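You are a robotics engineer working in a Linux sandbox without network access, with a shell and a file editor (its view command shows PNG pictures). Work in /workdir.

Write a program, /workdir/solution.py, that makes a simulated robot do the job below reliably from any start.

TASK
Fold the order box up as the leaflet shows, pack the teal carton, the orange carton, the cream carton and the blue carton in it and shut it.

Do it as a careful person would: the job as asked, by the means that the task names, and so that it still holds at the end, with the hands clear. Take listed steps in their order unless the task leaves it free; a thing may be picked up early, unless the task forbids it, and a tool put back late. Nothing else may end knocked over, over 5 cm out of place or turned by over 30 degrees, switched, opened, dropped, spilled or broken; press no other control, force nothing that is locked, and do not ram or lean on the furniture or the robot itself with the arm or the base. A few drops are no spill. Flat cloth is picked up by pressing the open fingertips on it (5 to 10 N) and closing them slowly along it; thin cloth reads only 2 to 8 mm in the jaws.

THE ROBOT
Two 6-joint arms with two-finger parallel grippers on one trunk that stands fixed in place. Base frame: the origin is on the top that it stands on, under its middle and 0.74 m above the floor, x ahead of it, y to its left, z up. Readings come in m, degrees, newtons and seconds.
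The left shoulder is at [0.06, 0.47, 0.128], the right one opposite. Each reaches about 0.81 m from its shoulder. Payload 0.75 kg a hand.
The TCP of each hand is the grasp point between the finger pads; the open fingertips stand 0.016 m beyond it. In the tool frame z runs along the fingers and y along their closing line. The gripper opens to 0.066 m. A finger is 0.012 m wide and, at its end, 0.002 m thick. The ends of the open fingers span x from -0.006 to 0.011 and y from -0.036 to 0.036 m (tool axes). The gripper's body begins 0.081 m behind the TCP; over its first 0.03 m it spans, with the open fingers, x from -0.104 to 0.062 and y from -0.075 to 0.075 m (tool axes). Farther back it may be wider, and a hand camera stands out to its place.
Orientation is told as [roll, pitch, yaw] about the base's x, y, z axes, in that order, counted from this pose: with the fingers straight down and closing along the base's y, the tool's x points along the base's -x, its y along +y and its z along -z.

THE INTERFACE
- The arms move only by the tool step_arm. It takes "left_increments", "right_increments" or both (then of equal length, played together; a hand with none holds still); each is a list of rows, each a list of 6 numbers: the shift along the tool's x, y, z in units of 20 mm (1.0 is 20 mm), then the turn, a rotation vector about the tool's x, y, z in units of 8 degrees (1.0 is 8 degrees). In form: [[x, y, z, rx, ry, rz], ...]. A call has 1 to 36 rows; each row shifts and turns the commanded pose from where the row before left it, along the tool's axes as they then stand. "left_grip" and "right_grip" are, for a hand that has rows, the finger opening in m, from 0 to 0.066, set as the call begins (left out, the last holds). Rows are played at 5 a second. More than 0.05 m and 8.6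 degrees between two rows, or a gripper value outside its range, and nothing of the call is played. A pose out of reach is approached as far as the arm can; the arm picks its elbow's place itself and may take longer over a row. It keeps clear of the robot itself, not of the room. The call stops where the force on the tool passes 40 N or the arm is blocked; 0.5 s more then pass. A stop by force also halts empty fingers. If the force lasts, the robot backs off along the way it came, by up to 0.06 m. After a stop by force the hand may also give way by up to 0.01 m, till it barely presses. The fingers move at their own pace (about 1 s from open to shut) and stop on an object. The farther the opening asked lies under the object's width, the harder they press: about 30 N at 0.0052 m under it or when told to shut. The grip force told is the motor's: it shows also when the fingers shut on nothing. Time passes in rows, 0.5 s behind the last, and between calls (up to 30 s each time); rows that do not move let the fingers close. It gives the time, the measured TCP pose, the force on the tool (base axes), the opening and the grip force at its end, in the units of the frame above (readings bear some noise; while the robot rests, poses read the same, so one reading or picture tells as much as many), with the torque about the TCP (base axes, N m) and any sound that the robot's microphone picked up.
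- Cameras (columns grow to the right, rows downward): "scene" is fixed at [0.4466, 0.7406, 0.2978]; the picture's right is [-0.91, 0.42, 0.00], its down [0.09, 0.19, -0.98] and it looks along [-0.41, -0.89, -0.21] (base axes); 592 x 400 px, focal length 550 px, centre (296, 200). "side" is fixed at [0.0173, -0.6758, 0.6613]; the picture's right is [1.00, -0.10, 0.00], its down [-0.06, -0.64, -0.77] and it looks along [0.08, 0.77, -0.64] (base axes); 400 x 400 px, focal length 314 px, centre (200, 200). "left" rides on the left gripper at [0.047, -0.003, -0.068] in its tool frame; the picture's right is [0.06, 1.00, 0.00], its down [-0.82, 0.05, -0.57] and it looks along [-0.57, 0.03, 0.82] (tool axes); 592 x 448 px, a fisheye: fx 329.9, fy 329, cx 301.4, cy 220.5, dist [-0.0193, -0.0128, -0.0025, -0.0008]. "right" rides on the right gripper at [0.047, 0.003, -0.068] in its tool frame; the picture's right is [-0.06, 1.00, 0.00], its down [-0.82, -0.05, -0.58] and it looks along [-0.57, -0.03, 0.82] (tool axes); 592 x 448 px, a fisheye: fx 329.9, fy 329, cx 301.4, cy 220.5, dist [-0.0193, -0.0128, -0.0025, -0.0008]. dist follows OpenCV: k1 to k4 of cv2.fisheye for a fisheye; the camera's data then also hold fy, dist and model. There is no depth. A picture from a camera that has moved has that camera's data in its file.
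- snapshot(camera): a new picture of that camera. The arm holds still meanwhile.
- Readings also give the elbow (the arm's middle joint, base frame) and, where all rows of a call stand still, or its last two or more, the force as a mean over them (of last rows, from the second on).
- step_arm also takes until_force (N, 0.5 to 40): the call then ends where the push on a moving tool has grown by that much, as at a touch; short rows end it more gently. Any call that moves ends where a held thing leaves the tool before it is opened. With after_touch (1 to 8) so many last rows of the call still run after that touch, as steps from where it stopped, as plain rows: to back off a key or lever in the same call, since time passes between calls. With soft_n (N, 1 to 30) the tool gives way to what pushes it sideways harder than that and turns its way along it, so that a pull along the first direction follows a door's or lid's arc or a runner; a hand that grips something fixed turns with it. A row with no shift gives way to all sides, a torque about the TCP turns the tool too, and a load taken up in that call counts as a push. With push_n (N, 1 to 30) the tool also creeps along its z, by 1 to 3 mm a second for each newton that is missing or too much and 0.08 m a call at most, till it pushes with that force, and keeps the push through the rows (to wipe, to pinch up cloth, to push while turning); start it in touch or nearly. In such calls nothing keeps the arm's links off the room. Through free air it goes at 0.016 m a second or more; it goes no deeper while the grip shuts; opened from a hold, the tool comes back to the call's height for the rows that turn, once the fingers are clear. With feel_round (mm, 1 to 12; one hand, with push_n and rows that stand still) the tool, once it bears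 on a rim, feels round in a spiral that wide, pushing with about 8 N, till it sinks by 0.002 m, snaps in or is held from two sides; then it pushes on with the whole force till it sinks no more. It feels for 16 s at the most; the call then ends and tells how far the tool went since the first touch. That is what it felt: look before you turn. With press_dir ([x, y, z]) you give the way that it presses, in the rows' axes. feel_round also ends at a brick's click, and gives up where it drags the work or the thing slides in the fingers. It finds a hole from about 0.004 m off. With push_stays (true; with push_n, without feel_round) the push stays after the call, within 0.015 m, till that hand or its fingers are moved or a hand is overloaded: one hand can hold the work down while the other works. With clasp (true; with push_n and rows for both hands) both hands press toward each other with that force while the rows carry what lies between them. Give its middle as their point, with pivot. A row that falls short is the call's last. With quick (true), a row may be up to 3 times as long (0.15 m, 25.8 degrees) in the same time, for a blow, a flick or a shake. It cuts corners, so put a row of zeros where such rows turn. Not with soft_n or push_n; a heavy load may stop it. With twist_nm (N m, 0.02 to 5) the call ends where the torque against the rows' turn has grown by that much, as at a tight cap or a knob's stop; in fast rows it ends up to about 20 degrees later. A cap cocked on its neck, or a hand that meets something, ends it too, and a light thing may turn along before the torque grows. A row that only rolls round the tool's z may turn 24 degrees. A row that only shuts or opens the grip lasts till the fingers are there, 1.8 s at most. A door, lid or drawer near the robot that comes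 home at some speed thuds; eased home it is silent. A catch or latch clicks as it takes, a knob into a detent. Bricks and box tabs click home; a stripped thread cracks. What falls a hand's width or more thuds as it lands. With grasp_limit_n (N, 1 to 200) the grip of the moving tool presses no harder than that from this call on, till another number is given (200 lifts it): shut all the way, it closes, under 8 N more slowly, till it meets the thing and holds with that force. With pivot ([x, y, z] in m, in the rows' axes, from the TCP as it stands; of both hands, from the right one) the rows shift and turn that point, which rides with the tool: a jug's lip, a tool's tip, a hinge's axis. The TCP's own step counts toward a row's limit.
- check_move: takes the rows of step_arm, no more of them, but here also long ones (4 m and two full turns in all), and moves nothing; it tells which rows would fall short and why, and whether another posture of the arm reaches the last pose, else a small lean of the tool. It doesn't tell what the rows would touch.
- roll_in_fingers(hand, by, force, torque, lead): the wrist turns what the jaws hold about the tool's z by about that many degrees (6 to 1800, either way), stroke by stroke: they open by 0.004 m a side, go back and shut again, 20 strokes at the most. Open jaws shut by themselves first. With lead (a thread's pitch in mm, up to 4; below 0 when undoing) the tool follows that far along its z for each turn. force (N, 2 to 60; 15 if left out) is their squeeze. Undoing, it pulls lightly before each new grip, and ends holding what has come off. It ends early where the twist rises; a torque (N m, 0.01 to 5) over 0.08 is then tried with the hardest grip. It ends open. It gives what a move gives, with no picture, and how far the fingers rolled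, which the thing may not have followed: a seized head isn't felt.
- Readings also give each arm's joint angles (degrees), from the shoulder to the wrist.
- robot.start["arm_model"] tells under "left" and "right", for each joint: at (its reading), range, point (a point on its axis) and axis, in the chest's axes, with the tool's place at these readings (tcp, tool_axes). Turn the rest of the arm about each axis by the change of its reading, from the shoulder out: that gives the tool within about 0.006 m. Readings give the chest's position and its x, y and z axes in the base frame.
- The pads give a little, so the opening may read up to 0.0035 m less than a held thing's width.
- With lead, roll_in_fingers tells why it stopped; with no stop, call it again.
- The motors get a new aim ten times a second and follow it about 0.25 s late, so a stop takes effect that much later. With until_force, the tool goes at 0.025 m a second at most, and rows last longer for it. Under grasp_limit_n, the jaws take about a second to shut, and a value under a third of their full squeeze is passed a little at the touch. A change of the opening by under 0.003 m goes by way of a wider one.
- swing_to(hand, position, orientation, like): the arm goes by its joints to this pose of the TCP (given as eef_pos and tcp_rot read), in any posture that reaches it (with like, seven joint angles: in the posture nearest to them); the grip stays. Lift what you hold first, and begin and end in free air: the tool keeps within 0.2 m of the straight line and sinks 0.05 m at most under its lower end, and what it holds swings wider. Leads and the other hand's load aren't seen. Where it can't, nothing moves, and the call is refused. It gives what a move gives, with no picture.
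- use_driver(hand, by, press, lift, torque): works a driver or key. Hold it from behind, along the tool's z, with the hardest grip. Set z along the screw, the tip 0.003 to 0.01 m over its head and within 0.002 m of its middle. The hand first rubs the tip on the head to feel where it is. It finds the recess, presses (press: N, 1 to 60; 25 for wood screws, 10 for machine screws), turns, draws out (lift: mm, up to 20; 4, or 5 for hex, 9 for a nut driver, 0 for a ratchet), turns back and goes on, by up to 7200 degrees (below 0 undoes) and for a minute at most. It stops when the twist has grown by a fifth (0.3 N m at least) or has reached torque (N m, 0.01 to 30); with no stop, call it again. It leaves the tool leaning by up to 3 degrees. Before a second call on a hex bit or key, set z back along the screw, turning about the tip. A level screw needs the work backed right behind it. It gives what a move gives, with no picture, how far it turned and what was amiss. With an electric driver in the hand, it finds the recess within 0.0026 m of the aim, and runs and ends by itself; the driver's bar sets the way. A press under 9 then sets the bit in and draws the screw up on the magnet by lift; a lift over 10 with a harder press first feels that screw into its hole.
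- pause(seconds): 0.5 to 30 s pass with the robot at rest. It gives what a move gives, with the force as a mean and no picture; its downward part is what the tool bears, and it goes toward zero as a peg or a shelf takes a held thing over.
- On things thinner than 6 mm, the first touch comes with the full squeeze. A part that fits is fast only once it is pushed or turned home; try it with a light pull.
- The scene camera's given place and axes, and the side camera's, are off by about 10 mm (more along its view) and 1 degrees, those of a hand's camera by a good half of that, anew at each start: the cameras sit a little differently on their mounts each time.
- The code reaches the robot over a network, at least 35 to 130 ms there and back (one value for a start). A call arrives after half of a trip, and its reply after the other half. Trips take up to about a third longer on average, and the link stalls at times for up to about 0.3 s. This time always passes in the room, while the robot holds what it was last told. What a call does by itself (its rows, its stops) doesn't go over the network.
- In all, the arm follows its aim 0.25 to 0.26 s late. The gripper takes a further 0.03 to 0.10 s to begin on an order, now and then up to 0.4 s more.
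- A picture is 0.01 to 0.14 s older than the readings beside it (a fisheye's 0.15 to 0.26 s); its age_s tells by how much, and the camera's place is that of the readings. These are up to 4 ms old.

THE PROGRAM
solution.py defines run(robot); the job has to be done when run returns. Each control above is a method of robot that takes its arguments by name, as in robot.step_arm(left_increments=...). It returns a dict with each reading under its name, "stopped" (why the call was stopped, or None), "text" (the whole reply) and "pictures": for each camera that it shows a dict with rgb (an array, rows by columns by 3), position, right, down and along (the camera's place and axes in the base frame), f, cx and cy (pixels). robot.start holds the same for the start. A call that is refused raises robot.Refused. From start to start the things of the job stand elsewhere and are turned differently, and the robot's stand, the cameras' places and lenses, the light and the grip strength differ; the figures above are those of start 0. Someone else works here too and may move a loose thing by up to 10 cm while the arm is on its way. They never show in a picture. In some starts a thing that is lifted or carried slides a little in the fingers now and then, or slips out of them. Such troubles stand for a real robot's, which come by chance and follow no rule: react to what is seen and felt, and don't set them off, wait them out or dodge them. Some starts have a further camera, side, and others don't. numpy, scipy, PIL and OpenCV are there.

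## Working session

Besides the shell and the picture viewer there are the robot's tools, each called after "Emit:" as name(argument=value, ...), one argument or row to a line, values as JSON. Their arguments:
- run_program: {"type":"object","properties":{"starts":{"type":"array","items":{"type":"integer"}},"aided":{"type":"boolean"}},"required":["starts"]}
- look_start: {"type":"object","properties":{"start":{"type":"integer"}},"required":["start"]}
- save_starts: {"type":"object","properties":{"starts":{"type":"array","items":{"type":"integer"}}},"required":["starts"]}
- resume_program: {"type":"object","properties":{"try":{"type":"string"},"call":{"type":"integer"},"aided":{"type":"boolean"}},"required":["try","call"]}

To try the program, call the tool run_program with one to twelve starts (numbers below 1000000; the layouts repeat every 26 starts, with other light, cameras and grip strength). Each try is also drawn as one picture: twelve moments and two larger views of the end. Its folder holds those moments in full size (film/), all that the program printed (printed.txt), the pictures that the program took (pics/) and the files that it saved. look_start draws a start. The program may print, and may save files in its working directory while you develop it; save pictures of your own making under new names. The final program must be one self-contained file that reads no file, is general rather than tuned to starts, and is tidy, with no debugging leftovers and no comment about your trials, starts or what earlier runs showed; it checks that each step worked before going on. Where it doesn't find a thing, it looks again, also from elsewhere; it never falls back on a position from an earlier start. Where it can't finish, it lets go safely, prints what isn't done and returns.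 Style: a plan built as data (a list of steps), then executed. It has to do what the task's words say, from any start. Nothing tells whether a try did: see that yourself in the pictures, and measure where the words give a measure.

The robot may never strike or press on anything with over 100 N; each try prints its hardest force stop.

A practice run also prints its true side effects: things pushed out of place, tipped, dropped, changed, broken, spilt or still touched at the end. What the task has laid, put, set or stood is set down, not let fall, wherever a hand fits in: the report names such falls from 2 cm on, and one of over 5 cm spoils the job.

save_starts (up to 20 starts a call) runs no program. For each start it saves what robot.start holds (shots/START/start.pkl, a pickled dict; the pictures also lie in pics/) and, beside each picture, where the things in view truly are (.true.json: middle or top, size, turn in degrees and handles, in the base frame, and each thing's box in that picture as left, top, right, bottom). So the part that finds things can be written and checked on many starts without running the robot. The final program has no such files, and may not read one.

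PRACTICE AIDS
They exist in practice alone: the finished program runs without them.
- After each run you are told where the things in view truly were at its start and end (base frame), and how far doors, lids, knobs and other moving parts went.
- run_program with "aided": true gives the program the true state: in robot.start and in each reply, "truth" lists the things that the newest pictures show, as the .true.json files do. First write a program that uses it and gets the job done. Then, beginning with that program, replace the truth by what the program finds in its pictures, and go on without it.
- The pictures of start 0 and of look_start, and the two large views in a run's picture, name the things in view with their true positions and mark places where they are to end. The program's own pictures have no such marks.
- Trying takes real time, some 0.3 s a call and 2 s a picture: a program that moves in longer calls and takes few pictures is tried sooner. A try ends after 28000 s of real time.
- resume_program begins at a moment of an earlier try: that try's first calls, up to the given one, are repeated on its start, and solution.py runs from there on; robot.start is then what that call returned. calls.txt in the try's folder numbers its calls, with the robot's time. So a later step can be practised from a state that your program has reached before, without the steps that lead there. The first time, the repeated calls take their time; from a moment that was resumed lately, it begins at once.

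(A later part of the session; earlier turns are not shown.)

```bash
cd /workdir; cat dev/flap.sh; for r in 059_start29 059_start32 059_start36 059_start44 058_start2; do echo "= $r"; dev/flap.sh $r | cut -c1-420; done
```

```text
#!/bin/bash
sed -n "/^## .*$2/,/^## .*$3/p" /workdir/runs/$1/printed.txt | python3 -c "
import sys,re
for l in sys.stdin:
    if 'STATE' in l[:9]: continue
    g=lambda k:(re.search(r' '+k+r'=(-?\d+\??)',l) or [0,'0'])[1]
    b=re.search(r'box \[(\S+), (\S+), (\S+)\] (\S+) (t\d+)',l)
    if not b: print(l.rstrip()[:170]);continue
    m=re.findall(r'([lr]) at\[([^]]*)\] e\[([^]]*)\] F\[([^]]*)\] w(\S+) g(\S+)',l)
    s=' '.join(f\"{x[0]}({','.join(x[1].split())}) e{float(x[2].split()[2]):.0f} F{x[3].split()[2]}\" for x in m)
    print(' '.join(l.split()[:3])[:22],s,'|',b[5],'bw',g('bw'),'l',g('l'),'w',g('llw'),g('rlw'),'f',g('lf'))
"
= 059_start29
## 34 t=42  | t0 bw 0 l 0 w 0 0 f 0
   [-0.61  0.18  0.02  0.74  1.8  -3.25] [12.78  8.71 -3.18] [-0.12 -0.61  0.26] [ 0.53 -0.38  0.33]
   [ 1.22  0.12  0.26 -2.31 -1.01  0.12] [-9.53 -1.34  0.51] [0.1  0.49 0.03] [-0.21 -0.27  0.32]
total 76 flsu:9 frsu:9
   ->(22,6,-50)n4 toll0/1 trfei:20 trbei:20 tlbei:17
   ->(32,2,0)n5 toll1/0 tlfei:18 bfwu:17 riwiis:20
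   ->(26,-8,0)n5 toll1/0 cbw:20 ffu:20 flwu:15 frwu:17 rl:16 ptc:20 poc:20 pcc:20 pbc:20 sl:20
   use room 20 l c7 [-115    0    4] z[ 0.1  0.  -1. ] x[-0. -1. -0.] q5 38 || r c8 [13  0  3] z[-0.6 -0.3 -0.7] x[-0.5  0.9 -0. ] q5 43
   see37 glance sh2.10 am42 e(0.5,-2.0,0.2)
   see43 glance sh2.40 am38 e(0.3,-0.5,-0.1)
prise z0=0.5 g6.5  | t0 bw 0 l 0 w 0 0 f 0
   see49 glance sh2.45 am37 e(0.3,-0.3,-0.1)
50 land -0.1 l(-136,-11,19) e2 F15 | t0 bw 0 l 0 w 0 0 f 0
51 top l l(-55,-10,44) e-2 F8 r(14,-3,4) e-0 F25 | t0 bw 0 l 0 w 0 0 f 0
over 5 139.39383556040  | t0 bw 0 l 0 w 0 0 f 0
over 6 145.63681354866  | t0 bw 0 l 0 w 0 0 f 0
over 10 151.4645858172  | t0 bw 0 l 0 w 0 0 f 0
54 held l l(-49,-11,36) e-3 F8 r(14,-3,4) e-0 F26 | t0 bw 0 l 0 w 0 0 f 0
   look 0 [71.3   1.93 78.51] True True
   see59 look sh1.93 am79 e(1.4,-1.8,-0.3) left back ear:-29/-32
## 59 t=127  | t0 bw 0 l 0 w 0 0 f 0
## 87 t=190  | t0 bw 0 l 0 w 0 0 f 0
   shift [160.  32.] -84 -> [220.  60.] -50 4
   use room 20 l c0 [-96   0  28] z[-0.  0. -1.] x[0. 1. 0.] q5 57
   see90 glance sh1.94 am37 e(-0.3,-1.0,0.1)
   look 0 [41.    1.89 49.61] True True
   see97 look sh1.89 am50 e(-1.1,-0.9,-0.1)
   use room 20 r c0 [  96 -104   34] z[-0.  0. -1.] x[0. 1. 0.] q5 61 || l c4 [  0 170   3] z[ 0.  0. -1.] x[-0.9 -0.5  0. ] q5 57
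   see100 glance sh2.28 am27 e(-1.6,0.3,-0.3)
   see105 glance sh2.11 am32 e(-0.3,-0.7,-0.2)
107 ear l l(-1,170,2) e-0 F17 r(91,-29,34) e-0 F1 | t0 bw -2 l 2 w 0 0 f 0
   look 0 [78.71  1.9  91.69] True True
   see114 look sh1.90 am92 e(-1.1,0.4,-0.3) right front ear:92/88
## 114 t=237  | t0 bw -1 l 0 w 0 0 f 0
## 131 t=267  | t0 bw 0 l 0 w 0 0 f 0
   use room 17 l c4 [-96 104  34] z[ 0.   0.3 -1. ] x[ 0.  -1.  -0.3] q5 36 || r c8 [  0 -40   3] z[ 0.   0.7 -0.7] x[-1.  0. -0.] q5 30
   see135 glance sh2.43 am12 e(-1.8,-0.3,0.1)
   see140 glance sh2.13 am36 e(-0.6,0.1,-0.1)
142 ear l l(-85,34,35) e1 F2 r(-2,-44,4) e-1 F16 | t0 bw 0 l 0 w 0 0 f 0
   look 0 [104.     2.1   96.64] True True
   see149 look sh2.10 am97 e(-0.6,-0.2,0.3)
## 149 t=300  | t0 bw 0 l 0 w 0 0 f 0
## 177 t=350  | t0 bw 0 l 0 w 0 0 f 0
   use room 15 r c5 [   0 -143    4] z[ 0.   0.1 -1. ] x[-1. -0. -0.] q5 30 || l c3 [ 0 35  3] z[-0.  -0.5 -0.9] x[-0.  -0.9  0.5] q5 32
   see180 glance sh1.92 am69 e(-1.6,0.7,-0.2)
   see185 glance sh2.27 am12 e(-1.3,1.5,0.1)
prise z0=-0.2 g4.9  | t0 bw 0 l 0 w 0 0 f 0
   see192 glance sh2.34 am20 e(-0.3,0.7,0.5) top:-1/8 inner:15/8
193 land -0.9 r(0,-157,18) e1 F11 | t0 bw 0 l 0 w 0 0 f 0
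194 top l l(0,33,5) e-1 F26 r(-1,-112,30) e-1 F3 | t0 bw 0 l 0 w 0 0 f 0
195 fork l l(-1,32,5) e-1 F25 r(-3,-127,16) e2 F0 | t0 bw 0 l 0 w 0 0 f 0
196 half l l(-4,30,5) e-0 F24 r(-7,-129,6) e-7 F9 | t0 bw 0 l 0 w 0 0 f 0
197 bent l l(-4,30,5) e-0 F25 r(-7,-128,5) e-7 F12 | t0 bw 0 l 0 w 0 0 f 0
199 lifted l l(-4,31,5) e-0 F26 r(-5,-93,55) e-3 F-7 | t0 bw 0 l 0 w 0 0 f 0
   look 0 [87.37  1.92 99.28] True True
   see205 look sh1.92 am99 e(-0.5,0.2,0.2) front:19/32 top:15/7 inner:57/48
## 205 t=405  | t0 bw 0 l 0 w 0 0 f 0
## 251 t=477  | t0 bw 0 l 0 w 0 0 f 0
   shift [310.  19.] -2 -> [260. -80.] 0 5
   use room 20 r c0 [  0 -68  25] z[ 0.  0. -1.] x[-1.  0. -0.] q5 57
   see254 glance sh2.16 am40 e(-1.2,1.7,0.5)
   look 0 [27.53  2.18 25.85] True True
   see261 look sh2.18 am26 e(-1.3,0.7,0.5)
   use room 20 r c2 [  0 -68  25] z[ 0.5  0.  -0.9] x[ 0.9 -0.   0.5] q5 47 || l c3 [ 0 88  3] z[-0.3 -0.4 -0.9] x[-0.4 -0.7  0.5] q5 49
   see264 glance sh1.96 am49 e(-1.5,-0.6,0.3)
   see270 glance sh2.20 am45 e(-2.3,1.5,0.7)
   see273 glance sh1.87 am47 e(-2.3,2.1,0.7)
276 tip l l(1,84,5) e-0 F20 r(-1,-54,68) e-1 F-1 | t19 bw 19 l 0 w 0 0 f 0
277 tip l l(1,84,5) e-0 F21 r(0,-32,99) e-0 F-2 | t34 bw 34 l 0 w 0 0 f 0
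279 back l l(1,85,5) e-0 F21 r(-1,-61,53) e-1 F-2 | t12 bw 12 l 0 w 0 0 f 0
   look 0 [104.92   2.02 107.63] True True
   see284 look sh2.02 am108 e(-1.0,0.9,0.6)
## 284 t=531  | t0 bw 12 l 0 w 0 0 f 0
## 308 t=568  | t0 bw 11 l 0 w 0 0 f 59
   use room 13 r c2 [-123  194   19] z[ 0.6  0.1 -0.8] x[-0.2  1.  -0. ] q5 68 || l c3 [-12 190   3] z[-0.4  0.2 -0.9] x[-0.8  0.4  0.5] q5 92
   see312 glance sh2.00 am54 e(-0.5,1.5,-0.3)
313 lid down l(-12,190,5) e4 F11 | t11 bw 11 l 0 w 0 0 f 59
   see318 glance sh2.16 am26 e(-2.2,0.6,-0.5)
319 land 2.0 r(-127,194,21) e4 F9 | t5 bw 11 l 0 w 0 0 f 59
320 top l l(-11,189,18) e1 F-3 r(-101,194,23) e-1 F-3 | t4 bw 11 l 0 w 0 0 f 59
321 pressed l l(-11,188,5) e-0 F27 r(-96,194,27) e1 F-7 | t11 bw 11 l 0 w 23 2 f 59
322 first 0 l(-11,189,5) e-0 F27 r(-95,194,30) e-4 F-10 | t11 bw 11 l 0 w 28 2 f 59
323 first 3 l(-11,189,5) e-0 F28 r(-89,194,39) e-5 F-9 | t11 bw 11 l 0 w 44 2 f 59
324 first 4 l(-10,189,5) e-0 F27 r(-84,194,44) e-7 F-7 | t11 bw 11 l 0 w 56 2 f 59
over 5 73.196124165139  | t11 bw 11 l 0 w 52 2 f 59
over 6 88.310714840711  | t11 bw 11 l 0 w 51 2 f 59
over 10 139.6114126125  | t11 bw 11 l 0 w 50 2 f 59
over 15 141.0072289290  | t11 bw 11 l 0 w 50 2 f 59
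over 20 146.8702273507  | t11 bw 11 l 0 w 50 2 f 59
331 held l l(-11,189,5) e-0 F27 r(-70,198,20) e-12 F18 | t11 bw 11 l 0 w 50 2 f 59
   look 0 [112.42   1.99 119.79] True False
   look 1 [190.46   1.98 205.62] True False
   see345 look sh1.98 am206 e(-0.6,1.7,0.1)
## 345 t=635  | t0 bw 11? l 0 w 28 2 f 59
## 381 t=699  | t0 bw 11? l 0 w 33 1 f 59
   shift [272. -84.] 0 -> [320. -60.] 10 2
   use room 20 r c0 [  0 -68  25] z[ 0.  0. -1.] x[-1.  0. -0.] q5 57
   see384 glance sh1.74 am31 e(-0.2,1.2,-0.4)
   look 0 [19.84  1.88 23.89] True True
   see391 look sh1.88 am24 e(-0.5,0.5,0.3)
   use room 18 r c2 [-123  194   19] z[ 0.6  0.1 -0.8] x[ 0.2 -1.  -0. ] q5 59 || l c6 [-12 190   3] z[-0.7  0.  -0.7] x[-0. -1. -0.] q5 86
   see394 glance sh1.95 am29 e(-0.1,1.4,0.6)
395 lid down l(-13,189,3) e2 F6 | t11 bw 11 l 0 w 33 1 f 59
   see399 glance sh1.71 am22 e(-1.8,3.3,0.4)
400 land 1.5 r(-126,195,21) e4 F8 | t5 bw 11 l 0 w 33 1 f 59
401 top l l(-10,187,16) e1 F-3 r(-100,194,23) e-1 F1 | t5 bw 11 l 0 w 33 1 f 59
402 pressed l l(-10,189,2) e-0 F26 r(-93,195,32) e6 F-6 | t10 bw 10 l 0 w 38 1 f 59
403 first 0 l(-10,189,2) e-0 F27 r(-90,194,37) e2 F-8 | t10 bw 10 l 0 w 46 1 f 59
404 first 0 l(-10,189,2) e-0 F27 r(-88,194,38) e-3 F-9 | t10 bw 10 l 0 w 52 1 f 59
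405 first 2 l(-10,189,2) e-0 F27 r(-83,194,43) e-6 F-3 | t10 bw 10 l 0 w 66 1 f 59
over 5 148.34163863188  | t10 bw 10 l 0 w 150 1 f 59
over 6 159.25429611683  | t10 bw 10 l 0 w 160 1 f 59
408 held l l(-10,188,2) e-0 F26 r(-48,195,30) e-5 F4 | t10 bw 10 l 0 w 162 1 f 59
   look 0 [56.86  2.1  53.34] True True
   see413 look sh2.10 am53 e(-0.4,2.2,0.6)
## 413 t=752  | t0 bw 11 l 0 w 96 1 f 59
## 437 t=794  | t0 bw 11 l 0 w 96 96 f 59
   use room 6 l c0 [  0 216  27] z[ 0.  -0.6 -0.8] x[-1.  0. -0.] q5 24 || r c1 [  0 -27   3] z[ 0.   0.2 -1. ] x[-1.  0. -0.] q5 49
   see440 glance sh1.92 am18 e(-0.3,2.1,0.8)
   see445 glance sh1.90 am56 e(0.3,-0.2,0.5)
446 raised l l(0,6,175) e0 F1 r(0,-25,2) e-0 F19 | t0 bw 90 l 23 w 96? 96? f 59
   look 0 [74.15  1.99 76.83] True True
   see452 look sh1.99 am77 e(-0.3,0.9,0.6)
## 452 t=823  | t0 bw 44 l 23? w 96? 96? f 59
## 467 t=845  | t0 bw 44 l 9 w 96? 96? f 59
   use room 20 r c0 [-37 -24  12] z[ 0.  0. -1.] x[-0.  1.  0.] q5 60
pack the orange carton: there is no room for the hands
   look 0 [115.7    1.84 138.75] True True
   see475 look sh1.84 am139 e(0.1,1.0,0.5)
## 475 t=852  | t0 bw 44? l 9 w 96 96 f 59
## 483 t=860  | t0 bw 44 l 9 w 96 96 f 59
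   shift [317. -64.] 10 -> [280. -60.] 0 2
   use room 20 r c0 [  0 -68  25] z[ 0.  0. -1.] x[-1.  0. -0.] q5 59
   see486 glance sh2.04 am37 e(0.1,1.2,0.7)
   look 0 [33.88  2.26 31.26] True True
   see493 look sh2.26 am31 e(-0.8,0.3,-0.4)
   use room 20 r c3 [-37 -24  12] z[ 0.   0.2 -1. ] x[-0.  -1.  -0.2] q5 44
pack the orange carton: there is no room for the hands
   look 0 [91.17  1.95 96.57] True True
   see501 look sh1.95 am97 e(-0.5,0.4,-0.5)
## 501 t=881  | t0 bw 44? l 9 w 96 96 f 59
## 519 t=901  | t0 bw 44? l 9 w 96 96 f 59
   shift [282. -61.] -20 -> [240. -60.] -20 2
   use room 20 r c0 [  0 -68  25] z[ 0.  0. -1.] x[-1.  0. -0.] q5 57
   see522 glance sh2.10 am31 e(1.1,1.9,0.3)
   look 0 [37.08  2.12 33.79] True True
   see529 look sh2.12 am34 e(-2.0,1.2,0.5)
   use room 20 r c3 [-37 -24  12] z[ 0.   0.2 -1. ] x[-0.  -1.  -0.2] q5 42
pack the orange carton: there is no room for the hands
   look 0 [ 97.89   1.96 103.63] True True
   see537 look sh1.96 am104 e(-0.3,0.2,0.3)
## 537 t=922  | t0 bw 44? l 9 w 96 96 f 59
## 548 t=938  | t0 bw 42? l 9 w 96 96? f 59
                                                                                                                                                                          
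= 059_start32
## 34 t=40  | t0 bw 0 l 0 w 0 0 f 0
   [-0.26  0.07 -0.03  1.52 -0.98 -2.72] [ 3.31 -3.76 -0.65] [ 0.28 -0.4   0.38] [0.83 0.36 0.02]
   [ 0.97 -0.13  0.27 -2.55 -1.04 -3.25] [ 7.67  1.58 -8.73] [-0.02 -0.41 -0.41] [-0.54 -0.01 -0.39]
total 70 flsu:17
   ->(24,12,-130)n4 toll0/2 frsu:15 trfei:20 trbei:20
   ->(36,-6,10)n19 toll0/0 tlbei:17 tlfei:20 bfwu:15 riwiis:18 cbw:20 ffu:20 flwu:20 frwu:13 rl:15 ptc:20 poc:20 pcc:20 pbc:20 sl:20
   use room 17 l c0 [-115    0    4] z[ 0.1  0.  -1. ] x[-0. -1. -0.] q5 35 || r c8 [13  0  3] z[-0.6  0.3 -0.7] x[-0.5 -0.9 -0. ] q5 29
   see37 glance sh2.41 am35 e(1.4,-0.1,0.2)
   see43 glance sh2.51 am33 e(-0.3,-0.4,-0.0)
prise z0=-0.2 g5.2  | t0 bw 0 l 0 w 0 0 f 0
   see49 glance sh2.54 am34 e(-0.8,-0.2,0.5)
50 land -0.3 l(-128,-2,19) e2 F13 | t0 bw 0 l 0 w 0 0 f 0
51 top l l(-49,1,45) e-1 F5 r(15,-3,4) e-1 F25 | t0 bw 0 l 0 w 0 0 f 0
over 5 140.78287518954  | t0 bw 0 l 0 w 0 0 f 0
over 6 147.07845343299  | t0 bw 0 l 0 w 0 0 f 0
over 10 151.9632068944  | t0 bw 0 l 0 w 0 0 f 0
54 held l l(-43,2,39) e-1 F9 r(16,-3,4) e-1 F26 | t0 bw 0 l 0 w 0 0 f 0
   look 0 [87.64  2.1  80.47] True True
   see59 look sh2.10 am80 e(1.3,-0.3,0.5) left front ear:-32/-22
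## 59 t=121  | t0 bw 0 l 0 w 0 0 f 0
## 93 t=188  | t0 bw 0 l 0 w 0 0 f 0
   use room 20 l c0 [  96 -104   34] z[-0.  0. -1.] x[-0. -1. -0.] q5 57 || r c5 [  0 170   3] z[-0.2 -0.1 -1. ] x[ 0.5 -0.9 -0. ] q5 56
   see96 glance sh2.39 am35 e(-0.0,-1.7,0.2) left front ear:-32/-21
   see102 glance sh2.08 am37 e(0.4,-0.5,0.2)
104 ear l l(85,-35,34) e-1 F0 r(0,172,4) e-0 F17 | t0 bw 0 l 0 w 0 0 f 0
   look 0 [77.8   2.13 71.2 ] True True
   see111 look sh2.13 am71 e(0.4,-1.0,0.5)
## 111 t=218  | t0 bw 0 l 0 w 0 0 f 0
## 128 t=245  | t0 bw 0 l 0 w 0 0 f 0
   shift [239. 124.] -131 -> [360. -60.] 10 19
   use room 15 l c3 [98  0 28] z[-0.1 -0.5 -0.9] x[ 0.  -0.9  0.5] q5 43
   see132 glance sh1.94 am74 e(-0.5,-0.6,0.5)
   look 0 [74.    2.16 65.05] True True
   see140 look sh2.16 am65 e(-0.1,1.0,0.0)
   use room 17 r c4 [-96 104  34] z[ 0.   0.3 -1. ] x[ 0.  -1.  -0.3] q5 52 || l c10 [  0 170   3] z[-0.3 -0.6 -0.7] x[-0.9  0.5 -0. ] q5 50
   see143 glance sh2.09 am32 e(-0.8,-0.2,-0.3)
   see148 glance sh2.12 am30 e(-1.7,2.1,0.0)
150 ear l l(2,169,3) e-0 F17 r(-82,34,36) e1 F0 | t0 bw 0 l 0 w 0 0 f 0
   look 0 [99.32  2.02 99.17] True True
   see157 look sh2.02 am99 e(-0.5,1.5,0.0)
## 157 t=297  | t0 bw 0 l 0 w 0 0 f 0
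## 175 t=328  | t0 bw 0 l 0 w 0 0 f 0
   use room 15 r c5 [   0 -143    4] z[ 0.   0.1 -1. ] x[-1. -0. -0.] q5 49 || l c3 [ 0 35  3] z[-0.  -0.5 -0.9] x[-0.  -0.9  0.5] q5 34
   see178 glance sh2.10 am58 e(-1.6,0.5,-0.5)
   see183 glance sh2.01 am24 e(-0.6,1.8,-0.2)
prise z0=0.4 g4.8  | t0 bw 0 l 0 w 0 0 f 0
   see190 glance sh1.96 am32 e(-1.1,2.1,-0.4) top:7/4 inner:32/36
191 land 0.1 r(-1,-157,19) e2 F10 | t0 bw 0 l 0 w 0 0 f 0
192 top l l(0,34,5) e-1 F27 r(1,-114,31) e1 F2 | t0 bw 0 l 0 w 0 0 f 0
193 fork l l(0,34,5) e-1 F26 r(0,-131,16) e2 F2 | t0 bw 0 l 0 w 0 0 f 0
194 half l l(-1,33,5) e-1 F26 r(-2,-128,10) e-3 F11 | t0 bw 0 l 0 w 0 0 f 0
195 bent l l(-1,33,5) e-1 F25 r(-3,-125,9) e-3 F14 | t0 bw 0 l 0 w 0 0 f 0
197 lifted l l(-1,33,5) e-1 F26 r(-2,-93,58) e-0 F-5 | t0 bw 0 l 0 w 0 0 f 0
   look 0 [84.75  1.96 93.6 ] True True
   see203 look sh1.96 am94 e(-0.9,-0.0,-0.1) inner:62/56
## 203 t=384  | t0 bw 0 l 0 w 0 0 f 0
## 239 t=438  | t0 bw 0 l 0 w 0 0 f 0
   use room 20 r c3 [-70 -68  25] z[ 0.3  0.  -1. ] x[ 1.  -0.   0.3] q5 47 || l c1 [ 0 88  3] z[-0.2 -0.1 -1. ] x[-0.8 -0.5  0.3] q5 70
   see244 glance sh2.12 am37 e(-0.9,1.7,-0.3)
   see251 glance sh2.12 am35 e(-0.8,2.0,-0.3)
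   see254 glance sh2.05 am30 e(-0.6,2.3,-0.3)
257 tip l l(-2,86,4) e-0 F21 r(-71,-55,69) e0 F-2 | t19 bw 19 l 0 w 0 0 f 0
258 tip l l(-2,86,3) e-0 F23 r(-70,-33,100) e1 F-3 | t34 bw 34 l 0 w 0 0 f 0
260 back l l(-2,86,3) e-0 F22 r(-70,-62,54) e0 F0 | t12 bw 12 l 0 w 0 0 f 0
   look 0 [68.25  1.98 71.33] True True
   see265 look sh1.98 am71 e(-0.5,1.7,-0.0)
## 265 t=473  | t0 bw 12 l 0 w 0 0 f 0
## 296 t=522  | t0 bw 11 l 0 w 0 0 f 58
   use room 20 r c5 [-125  199   19] z[ 0.6  0.3 -0.8] x[ 0.4 -0.9 -0. ] q5 47 || l c6 [-12 190   3] z[-0.7  0.  -0.7] x[ 0.  1. -0.] q5 93
   see299 glance sh2.03 am44 e(-0.6,1.1,-0.2)
300 lid down l(-11,191,3) e2 F6 | t11 bw 11 l 0 w 0 0 f 58
   see304 glance sh2.22 am25 e(-2.7,1.9,-0.3)
305 land 0.6 r(-125,199,20) e3 F8 | t4 bw 11 l 0 w 0 0 f 58
306 top l l(-9,188,16) e2 F-3 r(-104,199,24) e-0 F2 | t4 bw 10 l -1 w 0 0 f 58
307 pressed l l(-9,190,2) e-1 F27 r(-102,201,27) e1 F-8 | t10 bw 10 l 0 w 19 2 f 58
308 first 0 l(-9,190,2) e-1 F26 r(-101,200,30) e-5 F-11 | t10 bw 10 l 0 w 22 2 f 58
309 first 3 l(-9,190,2) e-1 F26 r(-96,200,40) e-5 F-9 | t10 bw 10 l 0 w 38 2 f 58
310 first 4 l(-9,190,2) e-1 F26 r(-87,200,48) e-4 F0 | t10 bw 10 l 0 w 57 2 f 58
over 5 92.960994922764  | t11 bw 10 l 0 w 54 2 f 58
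over 6 149.24137052835  | t11 bw 10 l 0 w 54 2 f 58
over 10 168.7670951074  | t11 bw 10 l 0 w 53 2 f 58
314 held l l(-8,190,3) e-0 F27 r(-69,207,20) e-12 F5 | t10 bw 10 l 0 w 53 2 f 58
   look 0 [33.12  1.8  49.95] True False
   look 1 [ 97.9    1.88 121.45] True False
   see326 look sh1.88 am121 e(-1.0,1.1,-0.1)
## 326 t=568  | t0 bw 11 l 0 w 35 2? f 58
## 349 t=606  | t0 bw 10 l 0 w 102 1 f 58
< truncated lines 256-592 >
...)
   see304 glance sh2.31 am25 e(-0.5,0.6,-0.2)
   see307 glance sh2.04 am27 e(-0.3,-1.1,-0.0)
310 tip l l(-1,89,3) e-1 F20 r(-71,-52,69) e0 F-2 | t18 bw 18 l 0 w 0 0 f 0
311 tip l l(-1,89,3) e-1 F20 r(-71,-31,99) e-0 F-4 | t33 bw 33 l 0 w 0 0 f 0
313 back l l(-1,89,3) e-1 F22 r(-71,-59,55) e1 F0 | t12 bw 12 l 0 w 0 0 f 0
   look 0 [72.59  2.16 64.38] True True
   see318 look sh2.16 am64 e(-0.1,0.0,0.2)
## 318 t=544  | t0 bw 12 l 0 w 0 0 f 0
## 342 t=578  | t0 bw 10 l 0 w 0 0 f 58
   use room 19 r c0 [-123  190   19] z[ 0.6  0.  -0.8] x[-0.  1. -0.] q5 65 || l c6 [-12 190   3] z[-0.7  0.  -0.7] x[-0. -1. -0.] q5 90
   see346 glance sh2.15 am23 e(-2.5,1.1,0.2)
347 lid down l(-12,190,2) e1 F5 | t10 bw 10 l 0 w 0 0 f 58
   see351 glance sh2.16 am15 e(-0.7,1.6,0.3)
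352 land 1.1 r(-123,190,20) e3 F8 | t5 bw 10 l 0 w 0 0 f 58
353 top l l(-13,189,15) e0 F-5 r(-103,190,23) e-1 F1 | t4 bw 10 l 0 w 0 0 f 58
354 pressed l l(-13,190,2) e-0 F26 r(-99,190,28) e2 F-8 | t10 bw 10 l 0 w 18 2 f 58
355 first 0 l(-13,190,2) e-0 F27 r(-98,190,32) e-3 F-10 | t10 bw 10 l 0 w 24 2 f 58
356 first 2 l(-13,190,2) e-0 F27 r(-92,190,41) e-2 F-8 | t10 bw 10 l 0 w 40 2 f 58
357 first 2 l(-13,190,2) e-1 F26 r(-83,190,47) e-2 F0 | t10 bw 10 l 0 w 58 2 f 58
over 5 91.986075195814  | t10 bw 10 l 0 w 59 2 f 58
over 6 119.24166321471  | t10 bw 10 l 0 w 51 2 f 58
over 10 177.8897341642  | t10 bw 10 l 0 w 50 2 f 58
361 held l l(-13,189,2) e-1 F26 r(-67,199,20) e-12 F2 | t10 bw 10 l 0 w 50 2 f 58
   look 0 [56.45  1.94 67.3 ] True False
   look 1 [136.6    1.98 148.46] True False
   see373 look sh1.98 am148 e(-1.4,-0.1,-0.5)
## 373 t=633  | t0 bw 10? l 0 w 35 2? f 58
## 396 t=672  | t0 bw 10 l 0 w 98 1 f 58
   use room 13 l c5 [125 181  19] z[-0.6 -0.3 -0.8] x[ 0.4 -0.9 -0. ] q5 83 || r c9 [ -8 190   3] z[ 0.4  0.2 -0.9] x[0.8 0.4 0.5] q5 44
   see400 glance sh2.11 am47 e(-0.8,-0.1,-0.6)
401 lid down r(-7,192,7) e6 F8 | t10 bw 10 l 0 w 98 1 f 58
   see405 glance sh2.04 am24 e(0.2,-0.3,-0.4)
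406 land -2.8 l(123,180,16) e-1 F4 | t2 bw 10 l 0 w 98 1 f 58
407 top l l(104,182,22) e-2 F-3 r(-7,191,23) e4 F-4 | t2 bw 10 l 0 w 98 1 f 58
408 pressed l l(100,180,27) e1 F-6 r(-9,190,6) e-1 F24 | t10 bw 10 l 0 w 98 30 f 58
409 first 0 l(95,180,33) e-2 F-7 r(-9,190,6) e-1 F23 | t10 bw 10 l 0 w 98 40 f 58
410 first 1 l(88,180,40) e-2 F-8 r(-9,190,6) e-1 F24 | t10 bw 10 l 0 w 98 56 f 58
411 first 2 l(78,181,46) e-3 F-5 r(-9,190,6) e-1 F24 | t10 bw 10 l 0 w 98 79 f 58
over 5 150.17379619832  | t10 bw 10 l 0 w 98 142 f 58
over 6 157.10352839651  | t10 bw 10 l 0 w 98 149 f 58
414 held l l(47,183,33) e-1 F0 r(-9,190,6) e-1 F24 | t10 bw 10 l 0 w 98 149 f 58
   look 0 [91.99  2.06 90.35] True True
   see419 look sh2.06 am90 e(-0.6,1.4,-0.3)
## 419 t=712  | t0 bw 10 l 0 w 98 88 f 58
## 435 t=741  | t0 bw 44 l 9 w 98? 88? f 58
   use room 20 r c0 [-37 -24  12] z[ 0.  0. -1.] x[-0.  1.  0.] q5 59
   use room 20 r c0 [-266   -4   42] z[ 0.  0. -1.] x[-0.3 -1.   0. ] q5 57
   carton teal [0.084, -0.143, 0.014] -98.0 0 e [-1.32 -1.13 -1.35] -1 in box [-267.54   -9.33    2.65] 71
440 down r r(-267,-9,12) e1 F3 | t0 bw 44 l 9 w 98 88 f 58
441 grip r r(-268,-9,11) e-1 F3 | t0 bw 44 l 9 w 98 88 f 58
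   see445 glance sh1.87 am64 e(-0.9,1.0,-0.5)
447 set r r(-37,-23,10) e0 F3 | t0 bw 44 l 9? w 98? 88? f 58
   carton teal [0.312, -0.113, 0.013] -79.0 0 e [-0.41 -1.17 -0.54] 0 in box [-37.22 -24.26   2.46] 90
## 450 t=761  | t0 bw 44 l 9 w 98? 88? f 58
## 465 t=781  | t0 bw 44 l 9 w 98? 88? f 58
   use room 20 r c0 [-37 -24  12] z[ 0.  0. -1.] x[-0.  1.  0.] q5 59
   use room 18 r c0 [-178  -42   42] z[ 0.  0. -1.] x[-0.4 -0.9  0. ] q5 57
   carton cream [0.176, -0.161, 0.013] -104.0 0 e [-0.37 -1.53 -0.68] 0 in box [-178.69  -45.27    3.32] 65
470 down r r(-179,-45,13) e1 F4 | t0 bw 44? l 9 w 98 88 f 58
471 grip r r(-179,-46,11) e-2 F4 | t0 bw 44? l 9 w 98 88 f 58
   see475 glance sh1.74 am57 e(-1.3,-0.6,-0.2)
477 set r r(37,41,11) e1 F4 | t0 bw 44 l 9 w 98? 88 f 58
   carton cream [0.372, -0.037, 0.012] 101.0 0 e [-0.46  1.21 -0.05] 0 in box [36.25 40.13  2.95] 90
## 480 t=802  | t0 bw 44 l 9 w 98? 88 f 58
## 495 t=824  | t0 bw 44 l 9 w 98 88? f 58
   use room 20 l c2 [  0 229  73] z[-0.3 -0.7 -0.6] x[ 0.9 -0.3 -0. ] q5 48 || r c0 [  0 -79  35] z[ 0.   0.6 -0.8] x[-0.   0.8  0.6] q5 47
   see498 glance sh2.20 am51 e(-1.6,1.5,-0.3)
502 push l l(2,77,147) e0 F-2 r(2,-79,36) e0 F3 | t0 bw 80 l 13 w 98 88 f 58
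503 push l l(2,0,98) e-5 F1 r(2,-79,36) e0 F2 | t0 bw 90 l 56 w 98 88 f 58
504 ready l l(1,0,97) e-5 F1 r(1,-114,66) e0 F4 | t0 bw 90 l 56 w 98 88 f 58
505 ready l l(1,-5,89) e-8 F-1 r(1,-114,66) e1 F4 | t0 bw 90 l 63 w 98 88 f 58
506 tuck l l(1,-5,90) e-8 F1 r(0,-80,58) e-1 F-1 | t0 bw 90 l 62 w 98 88 f 79
507 tuck l l(2,-5,91) e-6 F2 r(1,-67,53) e-2 F2 | t0 bw 90 l 62 w 98 88 f 100
508 tuck l l(2,-10,70) e-11 F5 r(-1,-64,53) e-3 F1 | t0 bw 86 l 80 w 98 88 f 103
509 out l l(2,-14,66) e-7 F2 r(1,-103,60) e0 F-2 | t0 bw 88 l 82 w 97 88 f 94
510 push l l(1,-16,57) e-7 F5 r(1,-103,60) e1 F-2 | t0 bw 87 l 89 w 97 88 f 90
511 push 0.9 l(1,-16,53) e-8 F4 r(1,-103,60) e1 F-2 | t0 bw 87 l 91 w 97 88 f 88
512 push 0.0 l(1,-16,52) e-7 F6 r(1,-103,60) e0 F-2 | t0 bw 87 l 92 w 97 88 f 88
513 push -2.1 l(1,-16,50) e-8 F5 r(1,-103,60) e0 F-1 | t0 bw 87 l 93 w 97 88 f 87
   look 0 [124.38   2.48  86.99] True True
   see518 look sh2.48 am87 e(-1.2,0.7,-0.5) flap:68/86
## 518 t=861  | t0 bw 87 l 94 w 97? 88? f 86
## 528 t=879  | t0 bw 87? l 94 w 97 88 f 86
                                                                                                                                                                          
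= 058_start2
## 34 t=41  | t0 bw 0 l 0 w 0 0 f 0
   [-0.39 -0.02  0.13  1.41 -0.79  0.65] [-6.4   1.11  1.19] [-0.26  0.82 -0.11] [ 0.28 -0.56  0.64]
   [ 0.82 -0.32  0.47 -2.19 -1.58 -1.3 ] [0.67 1.54 3.05] [ 0.33  0.04 -0.21] [-0.28  0.56 -0.11]
total 80 flsu:20
   ->(18,6,-60)n2 toll0/3 frsu:13 trfei:20 trbei:20
   ->(32,0,10)n9 toll1/0 tlbei:16 tlfei:20 bfwu:16 riwiis:20 cbw:20
   ->(34,-8,10)n4 toll1/0 ffu:20 flwu:19 frwu:15 rl:15 ptc:20 poc:20 pcc:20 pbc:20 sl:20
   use room 20 l c7 [-115    0    4] z[ 0.1  0.  -1. ] x[-0. -1. -0.] q5 38 || r c8 [13  0  3] z[-0.6 -0.3 -0.7] x[-0.5  0.9 -0. ] q5 43
   see37 glance sh2.12 am40 e(0.5,0.4,-0.1)
   see43 glance sh2.47 am33 e(-0.2,-0.6,-0.1)
prise z0=0.5 g4.8  | t0 bw 0 l 0 w 0 0 f 0
   see50 glance sh2.50 am32 e(-0.6,-1.1,-0.1)
51 land 0.1 l(-136,-12,19) e2 F16 | t0 bw 0 l 0 w 0 0 f 0
52 top l l(-55,-12,44) e-2 F6 r(14,2,4) e-0 F26 | t0 bw 0 l 0 w 0 0 f 0
over 5 140.31796995075  | t0 bw 0 l 0 w 0 0 f 0
over 6 146.42727711888  | t0 bw 0 l 0 w 0 0 f 0
over 10 151.9775841195  | t0 bw 0 l 0 w 0 0 f 0
55 held l l(-49,-12,36) e-4 F7 r(15,2,3) e-1 F26 | t0 bw 0 l 0 w 0 0 f 0
   look 0 [93.87  2.11 85.21] True True
   see60 look sh2.11 am85 e(0.4,-0.8,-0.2)
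## 60 t=126  | t0 bw 0 l 0 w 0 0 f 0
## 103 t=207  | t0 bw 0 l 0 w 0 0 f 0
   use room 20 r c4 [  96 -104   34] z[-0.  -0.3 -1. ] x[-0.   1.  -0.3] q5 44 || l c4 [  0 170   3] z[ 0.  0. -1.] x[0.5 0.9 0. ] q5 56
   see106 glance sh2.46 am29 e(-0.4,0.0,-0.1)
   see111 glance sh2.04 am38 e(0.3,-0.0,-0.1)
113 ear l l(-1,170,2) e0 F16 r(85,-36,35) e0 F2 | t0 bw 0 l 0 w 0 0 f 0
   look 0 [96.94  2.09 90.41] True True
   see120 look sh2.09 am90 e(-0.9,0.5,-0.1) right front ear:94/86
## 120 t=238  | t0 bw 0 l 0 w 0 0 f 0
## 137 t=268  | t0 bw 0 l 0 w 0 0 f 0
   shift [182.  60.] -57 -> [320.   0.] 10 9
   use room 20 l c0 [-96   0  28] z[-0.  0. -1.] x[0. 1. 0.] q5 55
   see143 glance sh1.54 am44 e(0.3,-0.6,0.2)
   look 0 [34.77  1.78 45.89] True True
   see150 look sh1.78 am46 e(-0.6,-0.4,-0.7)
   use room 8 l c4 [-96 104  34] z[ 0.   0.3 -1. ] x[-0.   1.   0.3] q5 46 || r c0 [50  0  3] z[ 0.  0. -1.] x[0. 1. 0.] q5 80
   see154 glance sh2.02 am34 e(-0.5,0.3,-0.6)
   see160 glance sh2.11 am51 e(-1.1,-1.1,-0.8)
162 ear l l(-84,38,38) e3 F2 r(50,2,4) e0 F18 | t0 bw 0 l 0 w 0 0 f 0
   look 0 [61.83  2.   63.36] True True
   see169 look sh2.00 am63 e(-1.2,-0.2,-0.4)
## 169 t=324  | t0 bw 0 l 0 w 0 0 f 0
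## 186 t=353  | t0 bw -1 l 1 w 0 0 f 0
   use room 14 r c5 [   0 -143    4] z[ 0.   0.1 -1. ] x[-1. -0. -0.] q5 42 || l c3 [ 0 35  3] z[-0.  -0.5 -0.9] x[-0.  -0.9  0.5] q5 26
   see189 glance sh2.12 am44 e(-1.8,0.4,-0.1)
   see194 glance sh2.10 am21 e(-1.6,1.1,0.2)
prise z0=0.8 g5.2  | t0 bw 0 l 1? w 0 0 f 0
   see200 glance sh2.07 am26 e(-1.7,-0.4,-0.9) top:23/2 inner:18/37
201 land 0.8 r(0,-157,20) e3 F10 | t0 bw 0 l 1? w 0 0 f 0
202 top l l(0,37,6) e-0 F28 r(1,-114,31) e0 F2 | t0 bw 0 l 1? w 0 0 f 0
203 fork l l(0,36,6) e-0 F26 r(0,-132,17) e2 F3 | t0 bw 0 l 1? w 0 0 f 0
204 half l l(-1,36,5) e-0 F25 r(-1,-128,11) e-1 F16 | t0 bw 0 l 1? w 0 0 f 0
205 bent l l(-1,36,5) e-0 F26 r(-2,-124,11) e-2 F12 | t0 bw 0 l 1? w 0 0 f 0
207 lifted l l(-1,36,5) e-0 F26 r(-1,-94,59) e0 F-2 | t0 bw 0 l 1? w 0 0 f 0
   look 0 [81.41  2.08 78.29] True True
   see213 look sh2.08 am78 e(-1.3,-0.3,-0.4)
## 213 t=409  | t0 bw 0 l 1? w 0 0 f 0
## 263 t=488  | t0 bw 0 l 0 w 0 0 f 0
   use room 20 r c3 [-40 -68  25] z[ 0.5  0.  -0.9] x[ 0.9 -0.   0.5] q5 46 || l c1 [ 0 88  3] z[-0.2 -0.1 -1. ] x[-0.8 -0.5  0.3] q5 60
   see266 glance sh2.03 am42 e(-1.5,0.0,-0.1)
   see272 glance sh1.93 am37 e(-1.0,0.5,-0.2)
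   see275 glance sh1.95 am37 e(-1.0,0.8,-0.2)
278 tip l l(-1,87,4) e-0 F23 r(-41,-54,69) e0 F-2 | t19 bw 19 l 0 w 0 0 f 0
279 tip l l(-1,87,4) e-0 F24 r(-41,-32,99) e0 F-2 | t34 bw 34 l 0 w 0 0 f 0
281 back l l(-1,87,4) e-0 F24 r(-41,-61,54) e-0 F-2 | t12 bw 12 l 0 w 0 0 f 0
   look 0 [61.52  2.11 56.67] True True
   see286 look sh2.11 am57 e(-0.7,-0.1,0.1) top:90/83
## 286 t=524  | t0 bw 12 l 0 w 0 0 f 0
## 321 t=577  | t0 bw 11 l 0 w 0 0 f 58
   use room 19 r c0 [-123  190   19] z[ 0.6  0.  -0.8] x[-0.  1. -0.] q5 65 || l c6 [-12 190   3] z[-0.7  0.  -0.7] x[-0. -1. -0.] q5 90
   see325 glance sh2.14 am24 e(-1.6,-0.5,-0.4) top:90/81
326 lid down l(-12,191,3) e2 F6 | t11 bw 11 l 0 w 0 0 f 58
   see330 glance sh2.12 am23 e(-1.2,-0.5,-0.3) inner:90/98
331 land 0.0 r(-122,190,19) e2 F6 | t5 bw 10 l 0 w 0 0 f 58
332 top l l(-12,188,16) e1 F-4 r(-103,192,25) e1 F2 | t4 bw 10 l -1 w 1 0 f 58
333 pressed l l(-13,189,3) e-1 F26 r(-99,191,28) e2 F-8 | t10 bw 10 l 0 w 20 2 f 58
334 first 0 l(-13,189,2) e-1 F27 r(-98,191,32) e-3 F-10 | t10 bw 10 l 0 w 26 2 f 58
335 first 2 l(-13,189,2) e-1 F27 r(-90,190,44) e0 F-9 | t10 bw 10 l 0 w 48 2 f 58
336 first 0 l(-13,189,2) e-1 F27 r(-85,192,46) e-1 F1 | t10 bw 10 l 0 w 55 2 f 58
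over 5 107.48863131437  | t10 bw 10 l 0 w 85 2 f 58
over 6 109.44395067406  | t10 bw 10 l 0 w 83 2 f 58
over 10 181.3432723832  | t10 bw 10 l 0 w 52 2 f 58
340 held l l(-13,189,2) e-1 F27 r(-67,199,20) e-12 F6 | t10 bw 10 l 0 w 52 2 f 58
   look 0 [61.49  2.01 65.22] True False
   look 1 [139.68   2.01 145.43] True False
   see352 look sh2.01 am145 e(-1.4,0.6,-0.6) top:90/81 inner:90/98
## 352 t=634  | t0 bw 11? l 0 w 44 2? f 58
## 375 t=675  | t0 bw 11 l 0 w 98 1 f 58
   use room 14 l c7 [123 180  16] z[-0.5 -0.2 -0.8] x[ 0.4 -0.9 -0. ] q5 77 || r c9 [ -8 190   3] z[ 0.4  0.2 -0.9] x[0.8 0.4 0.5] q5 44
   see379 glance sh2.07 am52 e(-1.1,0.3,-0.5) top:90/81
380 lid down r(-7,192,7) e6 F7 | t10 bw 10 l 0 w 98 1 f 58
   see384 glance sh2.10 am25 e(-0.7,-0.1,-0.5)
385 land -1.5 l(123,181,15) e0 F7 | t4 bw 10 l 0 w 98 1 f 58
386 top l l(102,183,19) e-2 F-4 r(-8,192,21) e2 F-4 | t3 bw 10 l 0 w 98 2 f 58
387 pressed l l(98,180,25) e2 F-7 r(-7,190,6) e-1 F24 | t10 bw 10 l 0 w 98 29 f 58
388 first 0 l(94,179,31) e-0 F-7 r(-7,190,6) e-1 F24 | t10 bw 10 l 0 w 98 39 f 58
389 first 0 l(86,180,39) e0 F-5 r(-7,190,6) e-1 F25 | t10 bw 10 l 0 w 98 56 f 58
390 first 0 l(78,179,44) e-0 F-3 r(-7,190,6) e-1 F24 | t10 bw 10 l 0 w 98 73 f 58
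over 5 149.29153654495  | t10 bw 10 l 0 w 98 141 f 58
over 6 157.40240505513  | t10 bw 10 l 0 w 98 150 f 58
393 held l l(44,181,31) e-1 F1 r(-7,190,6) e-1 F25 | t10 bw 10 l 0 w 98 150 f 58
   look 0 [99.13  2.06 95.76] True True
   see398 look sh2.06 am96 e(-1.3,1.2,-0.1)
## 398 t=716  | t0 bw 10 l 0 w 98 88 f 58
## 413 t=745  | t0 bw 44 l 9 w 98? 88? f 58
   use room 20 r c0 [-37 -24  12] z[ 0.  0. -1.] x[-0.  1.  0.] q5 59
   use room 20 r c0 [-273  -66   42] z[ 0.  0. -1.] x[-0.1 -1.   0. ] q5 54
   carton teal [0.082, -0.196, 0.014] -92.0 0 e [-0.22 -0.95 -1.47] 0 in box [-273.    -65.83    2.53] 78
418 down r r(-273,-66,12) e1 F4 | t0 bw 44 l 9 w 98 88 f 58
419 grip r r(-273,-67,11) e-0 F3 | t0 bw 44 l 9 w 98 88 f 58
   see423 glance sh2.03 am55 e(-1.0,0.9,-0.3) top:90/81 inner:90/98
425 set r r(-37,-25,11) e0 F5 | t0 bw 44 l 9? w 98? 88? f 58
   carton teal [0.306, -0.114, 0.013] -79.0 0 e [-1.03 -0.84 -0.4 ] 0 in box [-37.44 -23.88   2.6 ] 91
## 428 t=766  | t0 bw 44 l 9 w 98? 88? f 58
## 443 t=787  | t0 bw 44 l 9 w 98? 88? f 58
   use room 20 r c0 [-37 -24  12] z[ 0.  0. -1.] x[-0.  1.  0.] q5 59
   use room 18 r c0 [-182  -92   42] z[ 0.  0. -1.] x[-0.3 -0.9  0. ] q5 55
   carton cream [0.175, -0.204, 0.013] -98.0 0 e [ 0.28 -1.35 -0.89] 0 in box [-182.76  -91.85    3.11] 72
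448 down r r(-182,-90,13) e1 F4 | t0 bw 44? l 9 w 98 88 f 58
449 grip r r(-183,-91,12) e0 F4 | t0 bw 44? l 9 w 98 88 f 58
   see453 glance sh1.74 am64 e(0.1,-0.4,0.1) top:90/81 inner:90/98
455 set r r(38,39,12) e1 F3 | t0 bw 44 l 9 w 98? 88? f 58
   carton cream [0.37, -0.039, 0.012] 101.0 0 e [0.39 0.68 0.25] 0 in box [37.63 39.63  3.25] 90
## 458 t=808  | t0 bw 44 l 9 w 98? 88 f 58
## 473 t=830  | t0 bw 44 l 9 w 98 88? f 58
   use room 20 l c2 [  0 229  73] z[-0.3 -0.7 -0.6] x[ 0.9 -0.3 -0. ] q5 48 || r c0 [  0 -79  35] z[ 0.   0.6 -0.8] x[-0.   0.8  0.6] q5 48
   see476 glance sh2.21 am53 e(-0.3,1.3,-0.2) top:90/81 inner:90/98
480 push l l(0,77,146) e-1 F-1 r(2,-79,36) e1 F2 | t0 bw 44? l 13 w 98 88 f 58
481 push l l(0,1,98) e-5 F2 r(3,-79,36) e1 F2 | t0 bw 90 l 56 w 98 88 f 58
482 ready l l(0,1,97) e-5 F2 r(-1,-114,65) e-1 F3 | t0 bw 90 l 56 w 98 88 f 58
483 ready l l(0,-4,90) e-7 F0 r(-1,-115,65) e-2 F2 | t0 bw 90 l 62 w 98 88 f 58
484 tuck l l(0,-5,90) e-7 F1 r(1,-81,59) e-2 F-1 | t0 bw 90 l 62 w 98 88 f 79
485 tuck l l(0,-5,90) e-7 F2 r(1,-67,54) e-2 F0 | t0 bw 90 l 62 w 98 88 f 100
486 tuck l l(0,-11,72) e-9 F4 r(-1,-65,54) e-3 F0 | t0 bw 88 l 78 w 98 88 f 103
487 push -6.4 l(0,-10,65) e-15 F4 r(-2,-64,54) e-3 F1 | t0 bw 86 l 84 w 98 88 f 92
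488 out l l(-1,-13,65) e-8 F2 r(1,-103,61) e-0 F-2 | t0 bw 87 l 85 w 98 88 f 92
489 push l l(0,-16,58) e-6 F6 r(1,-103,61) e0 F-2 | t0 bw 87 l 89 w 98 88 f 90
490 push 1.5 l(0,-16,54) e-7 F6 r(1,-103,61) e0 F-2 | t0 bw 87 l 91 w 97 88 f 88
491 push 0.5 l(0,-16,53) e-6 F4 r(1,-103,61) e0 F-2 | t0 bw 87 l 92 w 97 88 f 88
492 push -0.9 l(0,-16,51) e-6 F5 r(1,-103,61) e-0 F-2 | t0 bw 87 l 92 w 97 88 f 87
   look 0 [124.98   2.54  83.48] True True
   see497 look sh2.54 am83 e(-0.5,2.1,-0.6) back:91/87 lid:88/93 flap:73/86 top:90/81 inner:90/98
## 497 t=869  | t0 bw 87 l 93 w 97? 88? f 86
## 507 t=888  | t0 bw 87? l 93 w 97 88? f 86
```

```bash
cd /workdir; for r in "059_start44 354" "059_start32 307" "058_start2 333"; do set -- $r; grep -A8 "^$2 pressed" runs/$1/printed.txt | sed -E 's/ (rs|ls|lbe|rbe|rfe|lfe|iw|wt|fw|lf|rlw|bw)=[-0-9?]+//g; s/  +/ /g; s/([0-9]\.[0-9]{3})[0-9]+/\1/g; s/w0.0 g[0-9.]+//' | cut -c1-200; done
```

```text
354 pressed l at[-13 190 2] e[ 0.8 0.1 -0.5] F[ 2 -1 26]  | r at[-99 190 28] e[0.4 0.5 1.8] F[-2 1 -8] w56.1 g2.1 box [0.346, -0.077, 0.014] 11.0 t10 llw=18
355 first 0 l at[-13 190 2] e[ 0.8 0.1 -0.5] F[ 2 1 27]  | r at[-98 190 32] e[-2.3 0.1 -3. ] F[ -3 0 -10] w56.1 g1.8 box [0.346, -0.077, 0.014] 11.0 t10 llw=24
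356 first 2 l at[-13 190 2] e[ 0.8 0.1 -0.5] F[ 1 -1 27]  | r at[-92 190 41] e[-3.1 -0. -2.5] F[-4 -2 -8] w56.1 g2.1 box [0.346, -0.077, 0.014] 11.0 t10 llw=40
357 first 2 l at[-13 190 2] e[ 0.8 0.1 -0.6] F[ 2 0 26]  | r at[-83 190 47] e[-5.4 0.4 -1.9] F[ -9 -13 0] w56.1 g1.6 box [0.346, -0.077, 0.014] 11.0 t10 llw=58
 over 5 91.986 0.010 [ -9.2 -17.6 1. ] box [0.346, -0.077, 0.014] 11.0 t10 llw=59
 over 6 119.241 0.005 [ -8.9 -14.4 -0.4] box [0.346, -0.077, 0.014] 11.0 t10 llw=51
 over 10 177.889 0.003 [ -9.4 -18. 1.1] box [0.346, -0.077, 0.014] 11.0 t10 llw=50
361 held l at[-13 189 2] e[ 0.9 -0.1 -0.6] F[ 1 0 26]  | r at[-67 199 20] e[-24.7 8.6 -12.1] F[-12 -11 2] w56.4 g2.4 box [0.346, -0.077, 0.014] 11.0 t10 llw=50
 look 0 [56.45 1.94 67.3 ] True False
307 pressed l at[ -9 190 2] e[ 1.7 0.7 -0.6] F[ 1 -1 27]  | r at[-102 201 27] e[-0.4 1.6 1.3] F[-2 0 -8] w55.4 g1.9 box [0.361, -0.053, 0.015] 8.0 t10 llw=19
308 first 0 l at[ -9 190 2] e[ 1.8 0.7 -0.6] F[ 1 -1 26]  | r at[-101 200 30] e[-3.4 0.8 -5. ] F[ -3 2 -11] w55.4 g1.8 box [0.361, -0.053, 0.015] 8.0 t10 llw=22
309 first 3 l at[ -9 190 2] e[ 1.8 0.7 -0.6] F[ 1 -1 26]  | r at[-96 200 40] e[-4.9 1.1 -5.3] F[-4 0 -9] w55.4 g2.4 box [0.361, -0.053, 0.015] 8.0 t10 llw=38
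310 first 4 l at[ -9 190 2] e[ 1.8 0.5 -0.6] F[ 1 0 26]  | r at[-87 200 48] e[-6.8 1.3 -3.6] F[-10 -13 0] w55.4 g1.4 box [0.361, -0.053, 0.015] 8.0 t10 llw=57
 over 5 92.960 0.008 [-10.9 -16.3 0.8] box [0.361, -0.053, 0.015] 8.0 t11 llw=54
 over 6 149.241 0.004 [-10.4 -17.1 -0.3] box [0.361, -0.053, 0.015] 8.0 t11 llw=54
 over 10 168.767 0.005 [-8.3 -3.8 5.1] box [0.361, -0.053, 0.015] 8.0 t11 llw=53
314 held l at[ -8 190 3] e[ 2. 0.7 -0.4] F[ 2 0 27]  | r at[-69 207 20] e[-24.6 7.8 -12. ] F[-9 -4 5] w55.4 g2.8 box [0.361, -0.053, 0.015] 8.0 t10 llw=53
 look 0 [33.12 1.8 49.95] True False
333 pressed l at[-13 189 3] e[-0.7 -0.2 -0.6] F[ 5 -3 26]  | r at[-99 191 28] e[0.1 0.7 1.7] F[-2 4 -8] w56.2 g1.8 box [0.342, -0.079, 0.015] 10.0 t10 llw=20
334 first 0 l at[-13 189 2] e[-0.7 -0.2 -0.6] F[ 5 -3 27]  | r at[-98 191 32] e[-2.7 0.6 -3.1] F[ -1 7 -10] w56.2 g1.4 box [0.342, -0.079, 0.015] 10.0 t10 llw=26
335 first 2 l at[-13 189 2] e[-0.7 -0.2 -0.6] F[ 4 -3 27]  | r at[-90 190 44] e[-0.4 0.3 0.1] F[-3 1 -9] w56.2 g2.3 box [0.342, -0.079, 0.015] 10.0 t10 llw=48
336 first 0 l at[-13 189 2] e[-0.7 -0.2 -0.6] F[ 4 -3 27]  | r at[-85 192 46] e[-7.3 1.5 -1.4] F[ -9 -16 1] w56.3 g1.9 box [0.342, -0.079, 0.015] 10.0 t10 llw=55
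 over 5 107.488 0.014 [ -9.7 -16.7 5.1] box [0.342, -0.079, 0.015] 10.0 t10 llw=85
 over 6 109.443 0.012 [ -9.7 -15.9 6.3] box [0.342, -0.079, 0.015] 10.0 t10 llw=83
 over 10 181.343 0.003 [-8.7 -1.9 5.5] box [0.342, -0.079, 0.015] 10.0 t10 llw=52
340 held l at[-13 189 2] e[-0.8 -0.2 -0.8] F[ 2 -1 27]  | r at[-67 199 20] e[-24.7 9.4 -12.4] F[-8 4 6] w56.3 g2.4 box [0.342, -0.079, 0.015] 10.0 t10 llw=52
 look 0 [61.49 2.01 65.22] True False
```

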